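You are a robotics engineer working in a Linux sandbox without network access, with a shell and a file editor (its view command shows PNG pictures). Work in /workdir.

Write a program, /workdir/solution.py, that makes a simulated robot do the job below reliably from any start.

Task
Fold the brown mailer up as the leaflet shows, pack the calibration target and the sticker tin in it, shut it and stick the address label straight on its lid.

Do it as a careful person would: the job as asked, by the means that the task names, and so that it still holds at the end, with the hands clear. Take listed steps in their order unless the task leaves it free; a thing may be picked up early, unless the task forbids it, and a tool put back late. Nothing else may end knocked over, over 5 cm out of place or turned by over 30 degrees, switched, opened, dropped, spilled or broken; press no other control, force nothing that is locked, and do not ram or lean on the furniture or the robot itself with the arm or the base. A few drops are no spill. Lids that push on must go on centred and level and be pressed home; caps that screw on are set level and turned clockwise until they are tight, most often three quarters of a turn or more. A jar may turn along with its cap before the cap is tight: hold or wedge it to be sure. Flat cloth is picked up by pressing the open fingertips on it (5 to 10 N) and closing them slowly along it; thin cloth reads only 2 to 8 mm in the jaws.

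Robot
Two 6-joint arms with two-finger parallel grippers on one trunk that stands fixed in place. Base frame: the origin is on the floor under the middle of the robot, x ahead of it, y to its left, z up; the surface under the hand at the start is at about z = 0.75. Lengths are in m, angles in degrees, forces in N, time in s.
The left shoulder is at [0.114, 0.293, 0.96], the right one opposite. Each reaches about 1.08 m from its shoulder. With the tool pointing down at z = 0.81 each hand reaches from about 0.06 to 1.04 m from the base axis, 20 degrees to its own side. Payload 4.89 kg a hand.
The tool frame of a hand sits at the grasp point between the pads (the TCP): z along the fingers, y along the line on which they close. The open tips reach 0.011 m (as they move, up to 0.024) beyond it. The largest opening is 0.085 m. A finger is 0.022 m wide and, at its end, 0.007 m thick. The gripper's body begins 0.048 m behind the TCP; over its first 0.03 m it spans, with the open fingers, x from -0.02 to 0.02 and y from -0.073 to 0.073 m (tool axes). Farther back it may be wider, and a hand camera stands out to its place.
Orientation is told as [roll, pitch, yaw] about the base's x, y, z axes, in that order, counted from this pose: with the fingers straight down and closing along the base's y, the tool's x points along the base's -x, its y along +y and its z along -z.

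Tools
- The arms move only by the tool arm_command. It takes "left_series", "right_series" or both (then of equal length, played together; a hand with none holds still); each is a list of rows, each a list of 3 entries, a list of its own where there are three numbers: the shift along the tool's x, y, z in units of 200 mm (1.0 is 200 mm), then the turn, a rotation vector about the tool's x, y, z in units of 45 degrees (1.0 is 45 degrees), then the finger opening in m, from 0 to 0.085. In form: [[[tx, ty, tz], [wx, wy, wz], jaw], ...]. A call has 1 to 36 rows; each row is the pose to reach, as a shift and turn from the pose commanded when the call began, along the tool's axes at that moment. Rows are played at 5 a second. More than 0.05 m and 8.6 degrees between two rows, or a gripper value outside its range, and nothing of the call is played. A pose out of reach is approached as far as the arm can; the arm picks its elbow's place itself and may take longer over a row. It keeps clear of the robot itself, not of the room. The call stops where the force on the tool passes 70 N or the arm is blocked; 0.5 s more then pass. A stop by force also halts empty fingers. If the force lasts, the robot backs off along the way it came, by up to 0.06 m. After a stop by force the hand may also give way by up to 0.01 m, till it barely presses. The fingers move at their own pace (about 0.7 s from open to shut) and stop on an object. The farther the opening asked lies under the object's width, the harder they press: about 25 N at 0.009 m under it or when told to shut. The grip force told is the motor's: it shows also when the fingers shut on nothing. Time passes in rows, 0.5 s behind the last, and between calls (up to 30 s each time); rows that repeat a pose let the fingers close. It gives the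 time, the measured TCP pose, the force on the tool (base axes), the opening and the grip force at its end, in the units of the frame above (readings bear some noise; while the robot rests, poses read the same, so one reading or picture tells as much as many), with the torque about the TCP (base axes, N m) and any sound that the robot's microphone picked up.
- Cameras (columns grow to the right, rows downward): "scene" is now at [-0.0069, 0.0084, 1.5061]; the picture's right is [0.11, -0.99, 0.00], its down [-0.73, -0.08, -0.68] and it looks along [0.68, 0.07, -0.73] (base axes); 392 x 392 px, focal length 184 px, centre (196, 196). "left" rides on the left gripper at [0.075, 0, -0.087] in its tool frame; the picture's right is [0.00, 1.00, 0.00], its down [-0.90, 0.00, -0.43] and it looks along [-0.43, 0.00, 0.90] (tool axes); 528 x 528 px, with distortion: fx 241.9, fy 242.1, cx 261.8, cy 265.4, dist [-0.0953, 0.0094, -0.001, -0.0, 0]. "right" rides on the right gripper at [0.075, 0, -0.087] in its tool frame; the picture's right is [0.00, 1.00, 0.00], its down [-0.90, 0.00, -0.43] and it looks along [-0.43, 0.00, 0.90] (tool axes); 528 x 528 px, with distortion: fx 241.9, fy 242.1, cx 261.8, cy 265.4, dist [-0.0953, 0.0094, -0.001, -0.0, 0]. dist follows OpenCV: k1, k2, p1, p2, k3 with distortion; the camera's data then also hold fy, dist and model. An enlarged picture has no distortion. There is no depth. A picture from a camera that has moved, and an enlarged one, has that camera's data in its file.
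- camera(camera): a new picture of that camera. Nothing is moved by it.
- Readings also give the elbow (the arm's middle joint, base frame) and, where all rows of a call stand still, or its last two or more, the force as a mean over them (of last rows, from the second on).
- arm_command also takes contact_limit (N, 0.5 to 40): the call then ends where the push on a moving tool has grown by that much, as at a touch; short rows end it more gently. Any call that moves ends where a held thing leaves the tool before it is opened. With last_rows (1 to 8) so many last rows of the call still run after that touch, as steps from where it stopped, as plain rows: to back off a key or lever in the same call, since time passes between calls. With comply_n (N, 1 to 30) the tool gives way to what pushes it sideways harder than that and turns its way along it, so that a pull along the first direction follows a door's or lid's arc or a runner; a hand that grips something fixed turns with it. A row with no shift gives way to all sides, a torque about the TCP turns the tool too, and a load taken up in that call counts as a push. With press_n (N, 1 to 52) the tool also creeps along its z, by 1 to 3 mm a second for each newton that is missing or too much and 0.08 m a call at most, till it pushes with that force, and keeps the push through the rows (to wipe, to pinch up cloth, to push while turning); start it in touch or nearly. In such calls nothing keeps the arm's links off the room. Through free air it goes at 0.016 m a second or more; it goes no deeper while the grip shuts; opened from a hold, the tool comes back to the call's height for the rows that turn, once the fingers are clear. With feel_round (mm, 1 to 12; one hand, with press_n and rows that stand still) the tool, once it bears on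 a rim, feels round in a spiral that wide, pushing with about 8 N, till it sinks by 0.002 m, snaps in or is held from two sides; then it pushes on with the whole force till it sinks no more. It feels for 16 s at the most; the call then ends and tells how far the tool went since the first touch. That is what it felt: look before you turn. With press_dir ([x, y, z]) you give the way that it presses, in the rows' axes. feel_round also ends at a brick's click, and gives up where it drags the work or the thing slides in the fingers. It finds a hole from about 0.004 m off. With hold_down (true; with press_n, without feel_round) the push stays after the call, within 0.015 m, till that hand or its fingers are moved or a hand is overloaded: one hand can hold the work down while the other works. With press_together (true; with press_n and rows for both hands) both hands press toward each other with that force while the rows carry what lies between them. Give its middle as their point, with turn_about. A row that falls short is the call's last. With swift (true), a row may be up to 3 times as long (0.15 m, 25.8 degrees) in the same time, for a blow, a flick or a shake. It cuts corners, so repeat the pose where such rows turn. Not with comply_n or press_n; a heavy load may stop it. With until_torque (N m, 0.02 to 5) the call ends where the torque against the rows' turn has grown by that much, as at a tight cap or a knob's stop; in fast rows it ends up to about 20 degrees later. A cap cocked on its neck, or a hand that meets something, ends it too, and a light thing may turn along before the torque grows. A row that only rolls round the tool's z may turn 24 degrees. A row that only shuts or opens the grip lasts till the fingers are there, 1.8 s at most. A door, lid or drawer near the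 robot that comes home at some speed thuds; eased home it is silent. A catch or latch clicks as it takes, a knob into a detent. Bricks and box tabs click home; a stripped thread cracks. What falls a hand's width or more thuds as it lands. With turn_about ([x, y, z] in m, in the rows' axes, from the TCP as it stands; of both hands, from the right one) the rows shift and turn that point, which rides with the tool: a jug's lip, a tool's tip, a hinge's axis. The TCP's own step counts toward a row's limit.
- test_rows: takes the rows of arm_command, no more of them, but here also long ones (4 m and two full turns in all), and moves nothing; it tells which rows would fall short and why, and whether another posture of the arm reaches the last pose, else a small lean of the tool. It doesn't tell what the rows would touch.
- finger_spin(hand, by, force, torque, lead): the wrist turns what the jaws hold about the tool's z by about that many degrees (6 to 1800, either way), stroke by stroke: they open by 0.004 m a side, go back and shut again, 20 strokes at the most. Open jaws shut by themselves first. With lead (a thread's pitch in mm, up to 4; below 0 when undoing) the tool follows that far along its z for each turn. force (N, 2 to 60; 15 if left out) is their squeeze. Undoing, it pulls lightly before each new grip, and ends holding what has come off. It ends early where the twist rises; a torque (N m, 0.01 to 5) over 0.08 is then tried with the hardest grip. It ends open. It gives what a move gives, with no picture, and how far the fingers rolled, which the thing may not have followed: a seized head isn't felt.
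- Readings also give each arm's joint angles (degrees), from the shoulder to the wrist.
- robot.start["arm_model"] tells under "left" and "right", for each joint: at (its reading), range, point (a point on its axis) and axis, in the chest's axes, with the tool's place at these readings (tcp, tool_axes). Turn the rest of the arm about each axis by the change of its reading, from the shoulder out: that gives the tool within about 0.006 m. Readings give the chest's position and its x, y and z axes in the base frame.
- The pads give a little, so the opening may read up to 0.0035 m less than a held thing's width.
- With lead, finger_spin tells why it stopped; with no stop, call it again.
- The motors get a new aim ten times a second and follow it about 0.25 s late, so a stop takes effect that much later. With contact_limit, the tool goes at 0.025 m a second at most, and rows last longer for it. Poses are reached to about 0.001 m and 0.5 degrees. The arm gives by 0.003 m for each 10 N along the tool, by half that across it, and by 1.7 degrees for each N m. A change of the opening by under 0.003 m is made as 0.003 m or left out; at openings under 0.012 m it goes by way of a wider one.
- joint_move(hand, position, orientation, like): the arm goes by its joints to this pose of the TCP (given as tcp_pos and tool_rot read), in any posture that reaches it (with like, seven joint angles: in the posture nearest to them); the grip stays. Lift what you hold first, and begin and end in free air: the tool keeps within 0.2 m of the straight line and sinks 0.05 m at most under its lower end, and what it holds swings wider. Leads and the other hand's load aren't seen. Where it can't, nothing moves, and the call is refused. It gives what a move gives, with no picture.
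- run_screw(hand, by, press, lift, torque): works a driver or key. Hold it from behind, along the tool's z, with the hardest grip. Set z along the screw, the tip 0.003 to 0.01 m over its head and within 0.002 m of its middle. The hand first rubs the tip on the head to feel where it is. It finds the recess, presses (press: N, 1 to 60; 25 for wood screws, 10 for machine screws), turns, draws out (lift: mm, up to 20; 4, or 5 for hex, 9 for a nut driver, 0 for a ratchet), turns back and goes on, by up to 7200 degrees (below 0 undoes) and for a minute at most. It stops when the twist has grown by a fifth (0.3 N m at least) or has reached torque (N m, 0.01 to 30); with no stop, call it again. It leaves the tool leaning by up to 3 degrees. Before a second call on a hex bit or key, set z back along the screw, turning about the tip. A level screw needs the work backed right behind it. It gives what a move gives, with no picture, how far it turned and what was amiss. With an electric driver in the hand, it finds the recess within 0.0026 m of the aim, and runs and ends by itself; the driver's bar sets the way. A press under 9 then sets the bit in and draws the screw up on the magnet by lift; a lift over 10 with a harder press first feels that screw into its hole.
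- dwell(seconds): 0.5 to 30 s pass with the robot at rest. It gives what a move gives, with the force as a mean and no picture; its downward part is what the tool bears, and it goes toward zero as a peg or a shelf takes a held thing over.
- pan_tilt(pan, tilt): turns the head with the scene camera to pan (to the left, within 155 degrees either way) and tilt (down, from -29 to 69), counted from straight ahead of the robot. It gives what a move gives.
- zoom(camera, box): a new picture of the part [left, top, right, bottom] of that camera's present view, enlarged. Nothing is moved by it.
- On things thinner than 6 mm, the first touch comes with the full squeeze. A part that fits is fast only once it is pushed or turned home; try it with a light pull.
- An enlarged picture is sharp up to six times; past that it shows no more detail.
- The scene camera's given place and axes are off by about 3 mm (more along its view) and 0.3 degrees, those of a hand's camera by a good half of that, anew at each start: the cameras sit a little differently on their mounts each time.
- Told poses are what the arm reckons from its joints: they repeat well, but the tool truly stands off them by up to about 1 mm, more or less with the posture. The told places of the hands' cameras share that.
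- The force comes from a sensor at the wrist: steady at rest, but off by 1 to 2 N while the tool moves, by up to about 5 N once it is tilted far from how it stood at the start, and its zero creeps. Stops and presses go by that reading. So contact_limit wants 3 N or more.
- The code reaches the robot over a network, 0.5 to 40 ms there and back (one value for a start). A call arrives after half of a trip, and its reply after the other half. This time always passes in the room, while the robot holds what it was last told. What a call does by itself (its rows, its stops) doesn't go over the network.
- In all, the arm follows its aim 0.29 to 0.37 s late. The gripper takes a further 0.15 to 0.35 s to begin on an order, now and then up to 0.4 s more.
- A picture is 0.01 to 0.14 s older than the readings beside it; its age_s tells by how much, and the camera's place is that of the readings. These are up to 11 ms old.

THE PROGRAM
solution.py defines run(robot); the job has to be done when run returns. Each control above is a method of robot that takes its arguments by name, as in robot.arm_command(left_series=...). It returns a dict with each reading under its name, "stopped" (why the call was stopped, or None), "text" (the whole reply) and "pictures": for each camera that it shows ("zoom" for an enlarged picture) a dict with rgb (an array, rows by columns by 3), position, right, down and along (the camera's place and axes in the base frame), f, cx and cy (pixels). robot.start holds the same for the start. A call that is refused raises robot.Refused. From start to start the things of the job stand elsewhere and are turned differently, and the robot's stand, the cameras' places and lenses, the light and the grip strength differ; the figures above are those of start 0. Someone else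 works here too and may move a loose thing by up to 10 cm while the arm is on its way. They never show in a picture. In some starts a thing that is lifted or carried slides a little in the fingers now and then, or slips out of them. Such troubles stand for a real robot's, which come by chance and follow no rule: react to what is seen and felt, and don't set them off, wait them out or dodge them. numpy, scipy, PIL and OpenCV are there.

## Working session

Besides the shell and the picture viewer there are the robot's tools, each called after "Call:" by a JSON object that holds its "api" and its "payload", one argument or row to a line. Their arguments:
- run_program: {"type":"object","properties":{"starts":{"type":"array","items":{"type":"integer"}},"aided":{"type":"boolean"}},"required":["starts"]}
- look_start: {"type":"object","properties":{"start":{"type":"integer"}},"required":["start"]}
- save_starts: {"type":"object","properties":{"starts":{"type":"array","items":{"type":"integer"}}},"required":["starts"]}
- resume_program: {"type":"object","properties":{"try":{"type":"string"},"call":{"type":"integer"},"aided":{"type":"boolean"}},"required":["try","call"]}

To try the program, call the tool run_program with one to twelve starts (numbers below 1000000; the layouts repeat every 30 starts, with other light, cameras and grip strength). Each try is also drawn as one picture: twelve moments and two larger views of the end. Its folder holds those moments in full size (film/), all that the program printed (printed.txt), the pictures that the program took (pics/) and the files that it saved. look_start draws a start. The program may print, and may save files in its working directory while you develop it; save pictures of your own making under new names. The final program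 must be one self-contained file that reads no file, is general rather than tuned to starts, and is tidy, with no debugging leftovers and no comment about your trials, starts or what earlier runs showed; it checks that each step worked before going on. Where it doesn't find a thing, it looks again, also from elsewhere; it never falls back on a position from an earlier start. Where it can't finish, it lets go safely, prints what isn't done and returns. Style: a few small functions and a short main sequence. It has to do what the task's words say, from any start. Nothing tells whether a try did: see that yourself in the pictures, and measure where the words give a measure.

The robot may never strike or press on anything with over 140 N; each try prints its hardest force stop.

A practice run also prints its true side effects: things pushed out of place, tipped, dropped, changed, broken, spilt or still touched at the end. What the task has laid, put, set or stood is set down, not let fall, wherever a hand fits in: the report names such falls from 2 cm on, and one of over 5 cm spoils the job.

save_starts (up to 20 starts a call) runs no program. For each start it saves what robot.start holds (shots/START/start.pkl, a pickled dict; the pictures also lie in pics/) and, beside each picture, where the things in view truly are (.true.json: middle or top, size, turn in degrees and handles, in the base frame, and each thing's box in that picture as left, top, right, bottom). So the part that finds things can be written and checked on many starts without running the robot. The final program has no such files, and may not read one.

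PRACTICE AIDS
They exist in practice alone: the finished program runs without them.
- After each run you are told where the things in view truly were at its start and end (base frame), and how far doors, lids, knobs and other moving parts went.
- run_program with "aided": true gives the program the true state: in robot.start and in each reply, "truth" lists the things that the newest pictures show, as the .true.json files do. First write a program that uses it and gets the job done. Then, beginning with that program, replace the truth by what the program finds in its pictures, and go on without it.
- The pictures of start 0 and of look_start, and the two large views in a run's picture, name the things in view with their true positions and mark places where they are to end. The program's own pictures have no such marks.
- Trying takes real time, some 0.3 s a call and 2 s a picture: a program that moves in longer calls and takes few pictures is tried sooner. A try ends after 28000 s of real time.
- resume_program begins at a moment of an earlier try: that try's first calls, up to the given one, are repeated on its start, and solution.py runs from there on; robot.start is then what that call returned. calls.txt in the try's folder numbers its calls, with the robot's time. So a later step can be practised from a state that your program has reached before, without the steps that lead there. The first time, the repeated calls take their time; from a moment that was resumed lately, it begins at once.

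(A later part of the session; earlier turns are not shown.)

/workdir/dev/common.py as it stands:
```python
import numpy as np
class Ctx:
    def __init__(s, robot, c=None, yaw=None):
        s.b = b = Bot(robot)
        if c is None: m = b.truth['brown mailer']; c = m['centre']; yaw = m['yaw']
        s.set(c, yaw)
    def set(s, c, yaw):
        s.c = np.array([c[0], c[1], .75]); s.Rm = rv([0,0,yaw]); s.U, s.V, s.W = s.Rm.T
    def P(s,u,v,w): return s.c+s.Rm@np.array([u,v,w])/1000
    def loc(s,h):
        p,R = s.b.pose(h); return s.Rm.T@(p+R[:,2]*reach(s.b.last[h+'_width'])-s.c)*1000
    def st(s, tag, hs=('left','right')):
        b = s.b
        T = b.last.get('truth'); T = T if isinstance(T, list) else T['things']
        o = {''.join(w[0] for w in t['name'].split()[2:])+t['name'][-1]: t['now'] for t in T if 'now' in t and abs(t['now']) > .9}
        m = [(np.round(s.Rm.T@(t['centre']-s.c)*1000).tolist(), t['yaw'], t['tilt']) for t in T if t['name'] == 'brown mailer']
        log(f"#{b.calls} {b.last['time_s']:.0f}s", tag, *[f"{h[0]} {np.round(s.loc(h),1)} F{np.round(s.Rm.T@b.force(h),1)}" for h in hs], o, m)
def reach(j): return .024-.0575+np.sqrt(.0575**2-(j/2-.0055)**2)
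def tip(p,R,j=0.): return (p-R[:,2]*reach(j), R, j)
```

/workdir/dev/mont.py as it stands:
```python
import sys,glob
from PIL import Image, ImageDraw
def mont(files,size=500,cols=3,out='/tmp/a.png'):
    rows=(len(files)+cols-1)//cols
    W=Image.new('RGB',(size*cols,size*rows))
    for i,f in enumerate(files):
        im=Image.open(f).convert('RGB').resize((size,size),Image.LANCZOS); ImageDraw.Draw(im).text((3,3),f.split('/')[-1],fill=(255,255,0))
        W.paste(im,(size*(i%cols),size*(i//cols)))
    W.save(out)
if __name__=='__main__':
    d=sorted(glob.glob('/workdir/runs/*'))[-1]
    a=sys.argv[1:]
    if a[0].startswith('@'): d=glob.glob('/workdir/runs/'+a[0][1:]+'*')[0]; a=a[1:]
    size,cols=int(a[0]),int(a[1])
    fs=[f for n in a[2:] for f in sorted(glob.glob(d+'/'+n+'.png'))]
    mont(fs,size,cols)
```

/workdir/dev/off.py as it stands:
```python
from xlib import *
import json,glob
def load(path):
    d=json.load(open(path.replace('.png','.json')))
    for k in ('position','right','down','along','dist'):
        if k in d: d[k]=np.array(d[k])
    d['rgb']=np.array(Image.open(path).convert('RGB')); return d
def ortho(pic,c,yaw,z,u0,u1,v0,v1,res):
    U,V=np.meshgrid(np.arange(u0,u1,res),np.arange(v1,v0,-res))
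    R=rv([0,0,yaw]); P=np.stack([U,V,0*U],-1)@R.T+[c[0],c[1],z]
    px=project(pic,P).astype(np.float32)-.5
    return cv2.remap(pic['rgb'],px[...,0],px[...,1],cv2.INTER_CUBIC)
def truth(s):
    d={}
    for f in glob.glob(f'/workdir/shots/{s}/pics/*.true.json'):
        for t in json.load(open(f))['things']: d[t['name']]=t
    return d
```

```bash
cd /workdir; cat dev/geo.py dev/fake.py | head -150; cat shots/4/pics/000_scene.true.json | head -c 2500
```

```text
"""offline collision model, metres, base frame"""
from off import *
from common import reach, tip
def seg_box(a,b,r,hx):
    a=np.array([0,*a],float);b=np.array([0,*b],float);d=b-a;L=np.linalg.norm(d);z=d/L
    return ((a+b)/2, np.column_stack([[1,0,0],np.cross(z,[1,0,0]),z]), np.array([hx,r,L/2+r*.7]))
def hand_boxes(j):
    t=reach(j)*1000; j=j*1000; I=np.eye(3); B=[]
    def bx(x0,x1,y0,y1,z0,z1): return (np.array([x0+x1,y0+y1,z0+z1])/2,I,np.abs([x1-x0,y1-y0,z1-z0])/2)
    for s,n in ((1,'+'),(-1,'-')):
        y=j/2; f=j/85; dy,dz=62+4*f,-66-15*f
        B+=[('pad'+n,bx(-11,11,s*y,s*(y+7),t-37.5,t)),('tongue'+n,bx(-7,7,s*(y+7),s*(y+12.5),t-40,t-6)),('knuckle'+n,bx(-13.5,13.5,s*(y+1.5),s*(y+17),t-51,t-38)),
            ('heel'+n,seg_box((s*(y+14),t-43),(s*(y+26),t-51),5,11)),('link'+n,seg_box((s*(y+7.7),t-44.5),(s*13.2,-77.5),6,19.5)),
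            ('coupler'+n,seg_box((s*(y+26),t-51),(s*dy,dz),6,11)),('driver'+n,seg_box((s*dy,dz),(s*30.6,-83.5),6,6))]
    B+=[('palm',bx(-17,17,-24,24,-48,-65)),('palm2',bx(-20,20,-42,42,-65,-95)),('box',bx(-57,-33,-15,15,-128,-88))]
    B+=[('cam',(np.array([80,0,-98.]),rv([0,-25.5,0]),np.array([12,13,12.]))),('stalk',(np.array([53,0,-112.]),rv([0,-25.5,0]),np.array([20,5,4.])))]
    for k in range(3): B.append(('body',(np.array([0,0,-145.]),rv([0,0,30*k]),np.array([28,28,50.]))))
    return [(n,c/1000,R,h/1000) for n,(c,R,h) in B]
def world(p,R,j): return [(n,p+R@c,R@Q,h) for n,c,Q,h in hand_boxes(j)]
def sdf(P,c,R,h):
    q=np.abs((P-c)@R)-h; return np.linalg.norm(np.maximum(q,0),axis=1)+np.minimum(q.max(1),0)
def box_pts(c,R,h,d=.004):
    g=[np.linspace(-a,a,max(2,int(2*a/d)+1)) for a in h]; P=np.stack(np.meshgrid(*g),-1).reshape(-1,3)
    P=P[(np.abs(np.abs(P)-h)<1e-9).sum(1)>=2]; return P@R.T+c
def mir(p): return [(-u,v) for u,v in p][::-1]
def mirv(p): return [(u,-v) for u,v in p][::-1]
EAR=[(85,54),(128.5,54),(131.5,57),(131.5,91),(107,105),(85,106.5)]
WING=[(76.8,112),(92,115.5),(103,123),(115,137),(125,155),(125.3,183.5),(76.8,201)]
PAN={'base':(None,None,None,[(-88.3,-51.5),(88.3,-51.5),(88.3,51.5),(-88.3,51.5)]),
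 'front':('base',(0,-51.5),(-1,0),[(-85,-108.8),(85,-108.8),(85,-51.5),(-85,-51.5)]),
 'back':('base',(0,51.5),(1,0),[(-85,51.5),(85,51.5),(85,109.5),(-85,109.5)]),
 'lid':('back',(0,109.5),(1,0),[(-76.8,109.5),(76.8,109.5),(76.8,209.3),(-76.8,209.3)]),
 'tuck':('lid',(0,209.3),(1,0),[(-72.5,209.3),(72.5,209.3),(72.5,240),(66,254),(53,259.5),(-53,259.5),(-66,254),(-72.5,240)])}
for s,n in ((1,'R'),(-1,'L')):
    f=(lambda p:p) if s>0 else mir
    PAN['earF'+n]=('front',(85*s,0),(0,-s),f(mirv(EAR))); PAN['earB'+n]=('back',(85*s,0),(0,-s),f(EAR)); PAN['wing'+n]=('lid',(76.8*s,0),(0,-s),f(WING))
    PAN['out'+n]=('base',(88.3*s,0),(0,-s),f([(88.3,-52.7),(146.3,-52.7),(146.3,52.7),(88.3,52.7)]))
    PAN['top'+n]=('out'+n,(146.3*s,0),(0,-s),f([(146.3,-49),(153.1,-49),(153.1,49),(146.3,49)]))
    PAN['in'+n]=('top'+n,(153.1*s,0),(0,-s),f([(153.1,-49),(207.8,-45.8),(207.8,45.8),(153.1,49)]))
def xf(name,ang):
    par,pv,ax,_=PAN[name]
    if par is None: return np.eye(3),np.zeros(3)
    R,t=xf(par,ang); Q=rv(np.array([*ax,0])*ang.get(name,0)); pv=np.array([*pv,1.5])
    return R@Q, t+R@(pv-Q@pv)
_pp={}
def panel_pts(name):
    if name not in _pp:
        poly=np.array(PAN[name][3],np.float32); P=[]
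        for a,b in zip(poly,np.roll(poly,-1,0)): P+=list(np.linspace(a,b,int(np.linalg.norm(b-a)/2)+2))
        lo,hi=poly.min(0),poly.max(0)
        P+=[(u,v) for u in np.arange(lo[0],hi[0],3) for v in np.arange(lo[1],hi[1],3) if cv2.pointPolygonTest(poly,(float(u),float(v)),False)>0]
        P=np.array(P); _pp[name]=np.c_[P,np.full(len(P),1.5)]
    return _pp[name]
def mailer(ang,c,Rm):
    out={}
    for n in PAN:
        R,t=xf(n,ang); out[n]=(panel_pts(n)@R.T+t)/1000@Rm.T+c
    return out
def clear(pose,M,thr=.008):
    res={}
    for n,c,R,h in world(*pose):
        for k,P in M.items():
            if np.linalg.norm(P.mean(0)-c)>.11+np.linalg.norm(h): continue
            d=sdf(P,c,R,h).min()-.0015
            if d<thr: res[n,k]=min(res.get((n,k),9),d)
    return res
def hand_pts(pose,d=.005): return np.vstack([box_pts(c,R,h,d) for n,c,R,h in world(*pose)])
def table_gap(pose,edge):
    P=hand_pts(pose,.004); q=np.c_[edge-P[:,0],P[:,2]-.75]
    return (np.linalg.norm(np.maximum(q,0),axis=1)+np.minimum(q.max(1),0)).min()
def hand_gap(a,b):
    P=hand_pts(a); return min(sdf(P,c,R,h).min() for n,c,R,h in world(*b))
AM=pickle.load(open('/workdir/shots/0/start.pkl','rb'))['arm_model']; IDX=[0,1,3,4,5,6]
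def fk(h,q):
    m=AM[h]; R=np.eye(3); t=np.array([0,0,.96]); pts=[];ax=[]
    for k,i in enumerate(IDX):
        a=np.array(m['axis'][i]);p=np.array(m['point'][i]); pts.append(R@p+t); ax.append(R@a)
        Q=rv(unit(a)*(q[k]-m['at'][i])); t=t+R@(p-Q@p); R=R@Q
    return R@np.array(m['tcp'])+t, R@np.array(m['tool_axes']).T, np.array(pts), np.array(ax)
def home(h): return np.array(AM[h]['at'])[IDX]
def ik(h,p,R,q):
    q=np.array(q,float)
    for it in range(80):
        p1,R1,pts,ax=fk(h,q); e=np.r_[p-p1,.3*Rot.from_matrix(R@R1.T).as_rotvec()]
        if np.linalg.norm(e)<2e-4: break
        J=np.vstack([np.cross(ax,p1-pts).T,.3*ax.T]); d=np.degrees(J.T@np.linalg.solve(J@J.T+1e-5*np.eye(6),e))
        q+=d*min(1,12/np.abs(d).max())
    rg=np.array(AM[h]['range'])[IDX]
    return q,np.linalg.norm(e),np.minimum(q-rg[:,0],rg[:,1]-q)
def capsules(h,q):
    p,R,P,A=fk(h,q); z=R[:,2]; w3=p-z*.242; lat=A[1]
    sh=P[1]; up=sh+lat*((P[0]-sh)@lat)*0; side=np.sign((P[0]-sh)@lat)*lat
    e_up=P[2]-side*((P[2]-sh)@side); e_fo=P[2]; w1=P[3]; w2=P[4]
    return [('upper',sh,e_up,.06),('elbow',e_up-side*.04,e_fo+side*.03,.06),('fore',e_fo,w1,.045),('w1',w1+side*.02,w2,.043),('w2',w2-unit(w3-w2)*.02,w3,.043),('w3',w3-z*.015,p-z*.10,.042)]
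def seg_d(a,b,c,d):
    s=np.linspace(0,1,25)[:,None]; P=a+(b-a)*s; t=np.clip((P-c)@(d-c)/((d-c)@(d-c)),0,1)[:,None]
    return np.linalg.norm(P-c-t*(d-c),axis=1).min()
def arm_gap(ql,qr):
    return min((seg_d(a,b,c,d)-r-s,n,m) for n,a,b,r in capsules('left',ql) for m,c,d,s in capsules('right',qr))
def draw(im,pic,poses,ang=None,c=None,Rm=None,k=1):
    for pose in poses:
        for n,cc,R,h in world(*pose):
            for q in project(pic,box_pts(cc,R,h,.002))*k: cv2.circle(im,(int(q[0]),int(q[1])),0,(0,255,0),-1)
    return im
"""offline replay of planned rows: reach, joint limits, body, arm-arm"""
import geo
from geo import *
exec(open('/workdir/dev/lib2.py').read())
def rod(a,t):
    K=np.array([[0,-a[2],a[1]],[a[2],0,-a[0]],[-a[1],a[0],0]]); return np.eye(3)+np.sin(t)*K+(1-np.cos(t))*K@K
_M={h:([unit(AM[h]['axis'][i]) for i in IDX],[np.array(AM[h]['point'][i]) for i in IDX],np.array(AM[h]['at'])[IDX],np.array(AM[h]['tcp']),np.array(AM[h]['tool_axes']).T) for h in SIDE}
def fk(h,q):
    A,P,at,tcp,T=_M[h]; R=np.eye(3); t=np.array([0,0,.96]); pts=[];ax=[]
    for a,p,d in zip(A,P,np.radians(q-at)):
        pts.append(R@p+t); ax.append(R@a); Q=rod(a,d); t=t+R@(p-Q@p); R=R@Q
    return R@tcp+t,R@T,np.array(pts),np.array(ax)
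geo.fk=fk
def body_gap(C):
    P=np.vstack([np.c_[np.linspace(a,b,8),np.full(8,r)] for n,a,b,r in C if n in('fore','w1','w2','w3')])
    q=np.c_[P[:,0]-.15,P[:,2]-.80]; g=(np.linalg.norm(np.maximum(q,0),axis=1)+np.minimum(q.max(1),0)-P[:,3]).min()-.008
    return min(g,(np.hypot(P[:,0],P[:,1])-P[:,3]).min()-.08)
def table_link_gap(C,edge):
    P=np.vstack([np.c_[np.linspace(a,b,8),np.full(8,{'fore':.068,'w1':.06,'w2':.055,'w3':.045}[n])] for n,a,b,r in C if n in('fore','w1','w2','w3')])
    q=np.c_[edge-P[:,0],P[:,2]-.75]; return (np.linalg.norm(np.maximum(q,0),axis=1)+np.minimum(q.max(1),0)-P[:,3]).min()
def margins(h,q):
    rg=np.array(AM[h]['range'])[IDX].copy(); rg[2]=(20,154); m=np.minimum(q-rg[:,0],rg[:,1]-q); return m.min(),int(m.argmin())
class Fake(Dev):
    def __init__(s,start=4,edge=.492):
        s.edge=edge
        st=pickle.load(open(f'/workdir/shots/{start}/start.pkl','rb'))
        s.q={h:np.array(st[h+'_joint angles'])[IDX] for h in SIDE}; s.cmd={h:fk(h,s.q[h])[:2] for h in SIDE}; s.jaw={h:.085 for h in SIDE}
        s.worst={}; s.out=[]; s.rows=0; s.time=0; s.last={}
    def keep(s,k,v,info=''):
        if k not in s.worst or v<s.worst[k][0]: s.worst[k]=(v,info)
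    def call(s,paths,**kw):
        n=len(next(iter(paths.values()))); s.time+=.5+.2*n
        for i in range(n):
            for h,path in paths.items():
                p,R,j=path[i]; s.cmd[h]=(p,R); s.jaw[h]=j
                if i%2 and i<n-1: continue
                q,e,m=ik(h,p,R,s.q[h]); s.keep('reach',-e*1000,h[0])
                if e<.002: s.q[h]=q
                v,k=margins(h,q); s.keep('joint',v,h[0]+str(k)); s.keep('body',body_gap(capsules(h,q))*1000,h[0]); s.keep('table',table_link_gap(capsules(h,q),s.edge)*1000,h[0])
            if i%3==0 or i==n-1:
                g=arm_gap(s.q['left'],s.q['right']); s.keep('arms',g[0]*1000,g[1]+'/'+g[2])
                if np.linalg.norm(s.cmd['left'][0]-s.cmd['right'][0])<.22 and (i%6==0 or i==n-1): s.keep('hands',1000*hand_gap(*[(*s.cmd[h],s.jaw[h]) for h in SIDE]))
        return {'stopped':None,'text':''}
    def pose(s,h): return s.cmd[h]
    def st(s,f,tag,hs=None):
        lim={'reach':-.5,'joint':4,'body':8,'arms':35,'hands':10,'table':15}
{"time_s": 0.0, "things": [{"name": "brown mailer", "centre": [0.635, 0.08, 0.751], "size": [0.176, 0.103, 0.003], "yaw": -104.0, "tilt": 0, "foot_top_z": [0.75, 0.753], "box": [177, 200, 212, 221]}, {"name": "calibration target", "centre": [0.701, 0.436, 0.766], "size": [0.08, 0.052, 0.016], "yaw": -68.0, "tilt": 0, "foot_top_z": [0.758, 0.774], "box": [130, 190, 145, 200]}, {"name": "brown mailer inside", "top": [0.639, 0.079, 0.753], "size": [0.132, 0.076], "yaw": -104.0}, {"name": "sticker tin", "centre": [0.783, 0.462, 0.766], "size": [0.07, 0.046, 0.017], "yaw": -80.0, "tilt": 0, "foot_top_z": [0.758, 0.775], "box": [132, 182, 144, 189]}, {"name": "address label", "centre": [0.649, -0.209, 0.825], "size": [0.07, 0.044, 0.0], "yaw": -128.0, "tilt": 0, "foot_top_z": [0.825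, 0.826], "box": [241, 198, 256, 208]}, {"name": "brown mailer right inner wall", "centre": [0.591, -0.096, 0.751], "handles": [[0.586, -0.116, 0.751]], "moves": "turns", "axis": [-0.97, 0.24, 0.0], "pivot": [0.598, -0.069, 0.751], "now": -0.0, "shut_open": [90.0, 0.0], "box": [218, 211, 233, 226]}, {"name": "brown mailer right wall top", "centre": [0.599, -0.066, 0.751], "moves": "turns", "axis": [-0.97, 0.24, 0.0], "pivot": [0.599, -0.062, 0.751], "now": -0.0, "shut_open": [90.0, 0.0]}, {"name": "brown mailer right outer wall", "centre": [0.606, -0.034, 0.751], "moves": "turns", "axis": [-0.97, 0.24, 0.0], "pivot": [0.614, -0.006, 0.751], "now": -0.0, "shut_open": [90.0, 0.0], "box": [207, 207, 222, 224]}, {"name": "label feeder", "centre": [0.697, -0.247, 0.787], "size": [0.12, 0.118, 0.075], "yaw": -128.0, "tilt": 0, "foot_top_z": [0.75, 0.825], "box": [238, 188, 269, 216]}, {"name": "brown mailer right front ear", "centre": [0.532, -0.005, 0.751], "handles": [[0.532, -0.023, 0.751]], "moves": "turns", "axis": [-0.97, 0.24, 0.0], "pivot": [0.536, 0.017, 0.751], "now": -0.0, "shut_open": [90.0, 0.0], "box": [203, 221, 214, 230]}, {"name": "brown mailer right back ear", "centre": [0.686, -0.044, 0.751], "handles": [[0.678, -0.059, 0.751]], "moves": "turns", "axis": [-0.97, 0.24, 0.0], "pivot": [0.693, -0.022, 0.751], "now": 0.0, "shut_open": [90.0, 0.0], "box": [212, 200, 221, 209]}, {"name": "kitting board", "centre": [0.738, 0.448, 0.754], "size": [0.15, 0.19, 0.008], "yaw": -73.0, "tilt": 0, "foot_top_z": [0.75, 0.758], "box": [124, 181, 150, 205]}, {"name": "brown mailer left inner wall", "centre": [0.679, 0.256, 0.751], "handles": [[0.684, 0.276, 0.751]], "moves": "turns", "axi
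```

```bash
cd /workdir; sed -n '/^def run/,$p' runs/032_start4/solution.py; echo ------; for r in 033 034; do sed -n '/^def run/,$p' runs/${r}_start4/solution.py; echo -----; done; cat runs/032_start4/log.txt | cut -c1-200
```

```text
def run(robot):
    b=Dev(robot); f=Frame((.642,.0875),-90); b.jaw={'left':0,'right':.04}
    g=Frame((.649,-.209),-128)
    b.go(left=[backstop(f,'left',80,50),f.at((-150,100,130),lean(-40,20))],right=[f.at((0,-36,170),lean(0,-10,cam=U_),40),f.at((150,-50,200),lean(0,-10),40),g.at((0,-30,170),lean(0,-20),40)])
    b.pic('right','a0'); b.pic('right','a1',[130,130,400,400])
    b.mv('right',[g.at((0,-90,90),lean(0,-65),60)]); b.pic('right','a2'); b.pic('right','a3',[150,200,380,430])
    b.mv('right',[g.at((0,-110,150),lean(0,-40),60),g.at((90,-50,110),lean(50,-10,cam=W_),60)]); b.pic('right','a4'); b.pic('right','a5',[150,150,380,380])
    log(b.things())
------
def run(robot):
    b=Dev(robot); f=Frame((.632,.088),-90); b.jaw={"left":0,"right":.04}
    g=Frame((.649,-.209),-128); far=(0,22,75.4); T=27; at=lambda *a:label_grip(g,T,far,*a)
    eye=(np.array([.66,-.05,.93]),axes((.1,-1,-.9),(0,0,1)),0)
    b.go(left=[f.at((-100,50,200),lean(-40,0)),eye],right=[g.at((0,-100,160),lean(0,-45,cam=U_),24),at(24,0,40)])
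    b.mv('right',[at(24,0)],step=.01); b.st(g,'around'); watch(b,'left',g.P((0,0,80)),'a0'); lab(b,g,'around')
    b.mv('right',[at(12,0)]*3); b.st(g,'12'); watch(b,'left',g.P((0,0,80)),'a1'); lab(b,g,'12')
    b.mv('right',[at(12,l) for l in (5,10,15,20)]); b.st(g,'lifted'); watch(b,'left',g.P((0,0,80)),'a2'); lab(b,g,'lifted')
    b.mv('right',[at(0,T)]*4); b.st(g,'shut'); watch(b,'left',g.P((0,0,80)),'a3'); lab(b,g,'shut')
    b.mv('right',[label_grip(g,T,(0,20,85),0)],step=.002); b.st(g,'up'); watch(b,'left',g.P((0,0,80)),'a4'); lab(b,g,'up')
    b.mv('right',[label_grip(g,T,(0,0,115),0)],step=.005); b.st(g,'up'); watch(b,'left',g.P((0,-20,120)),'a5'); lab(b,g,'up')
-----
def run(robot):
    b=Dev(robot); f=Frame((.632,.088),-90); b.jaw={'left':0,'right':0}; T=27
    g=Frame((.649,-.209),-128); at=lambda w,j=0,back=0:label_grip(f,T,(21,19,w),j,None,back)
    def see(n): watch(b,'left',f.P((21,0,62)),n,90); lab(b,f,n)
    b.mv('left',[f.at((-50,30,200),lean(-40,0)),presser(f,0,60,130)])
    b.mv('right',[at(110),at(75)]); b.st(f,'over'); see('a0')
    b.mv('right',[at(61)],step=.003); b.st(f,'touch'); see('a1')
    b.mv('right',[at(57)],step=.002); b.st(f,'lower'); see('a2')
    b.mv('left',[presser(f,21,25,85),presser(f,21,17,66)]); b.mv('left',[presser(f,21,17,50)],step=.002,contact_limit=6); b.st(f,'pressed'); see('a3')
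    p,R,_=at(57); p=p+f.R@[0,sin(T),cos(T)]*.004
    b.mv('right',[(p,R,.014)]*4); b.st(f,'opened'); see('a4')
    b.mv('right',[(p+f.R@[0,-.03,.006],R,.014)],step=.004); b.st(f,'out'); see('a5')
    b.mv('right',[(p+f.R@[0.03,-.08,.06],R,.014)]); b.mv('left',[presser(f,21,17,100)]); b.st(f,'off'); see('a6')
-----
  OFF right [-0.0012  0.0006  0.0023] 0.5607964524611967
[{'name': 'brown mailer', 'centre': [0.632, 0.088, 0.751], 'size': [0.176, 0.103, 0.003], 'yaw': -90.0, 'tilt': 0, 'foot_top_z': [0.75, 0.753]}, {'name': 'calibration target', 'centre': [0.631, 0.121,
```

```bash
cd /workdir; python3 dev/mont.py @034 400 3 'a*' ; ls runs/034_start4 runs/032_start4
```

```text
runs/032_start4:
a0.png
a1.png
a2.png
a3.png
a4.png
a5.png
calls.txt
film
film.png
log.txt
pics
printed.txt
solution.py

runs/034_start4:
a0.png
a1.png
a2.png
a3.png
a4.png
a5.png
a6.png
calls.txt
film
film.png
log.txt
pics
printed.txt
solution.py
```

View /tmp/a.png

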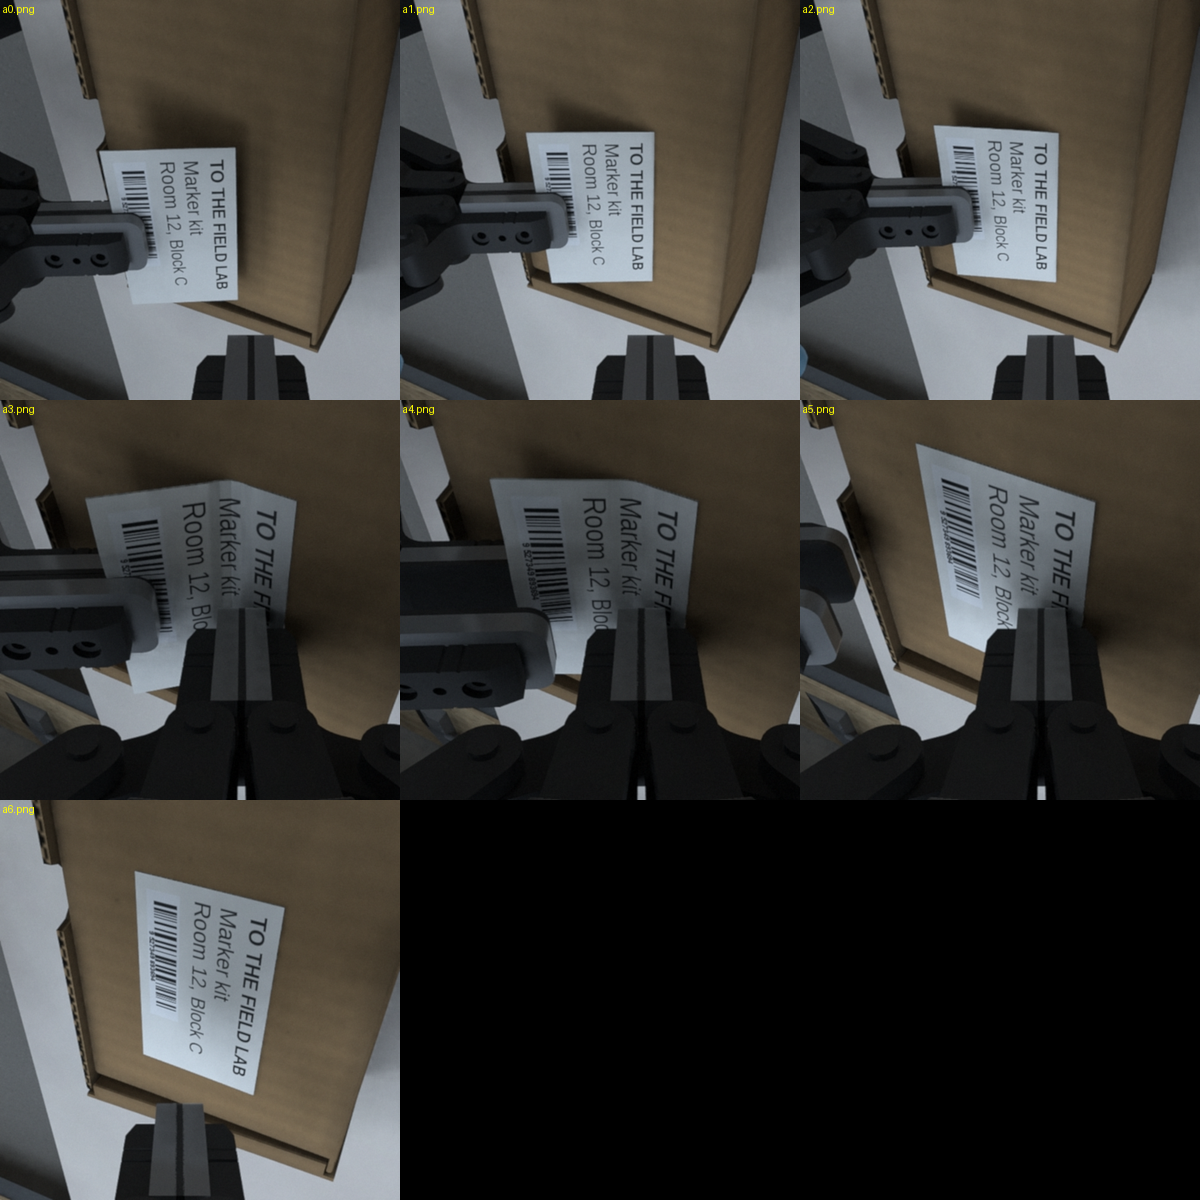

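```bash
cd /workdir; python3 - <<'E'
import sys; sys.path.insert(0,'dev')
from mont import mont
import glob
mont(sorted(glob.glob('runs/032_start4/a*.png')),400,3,'/tmp/b.png')
E
```

```text
(no output)
```

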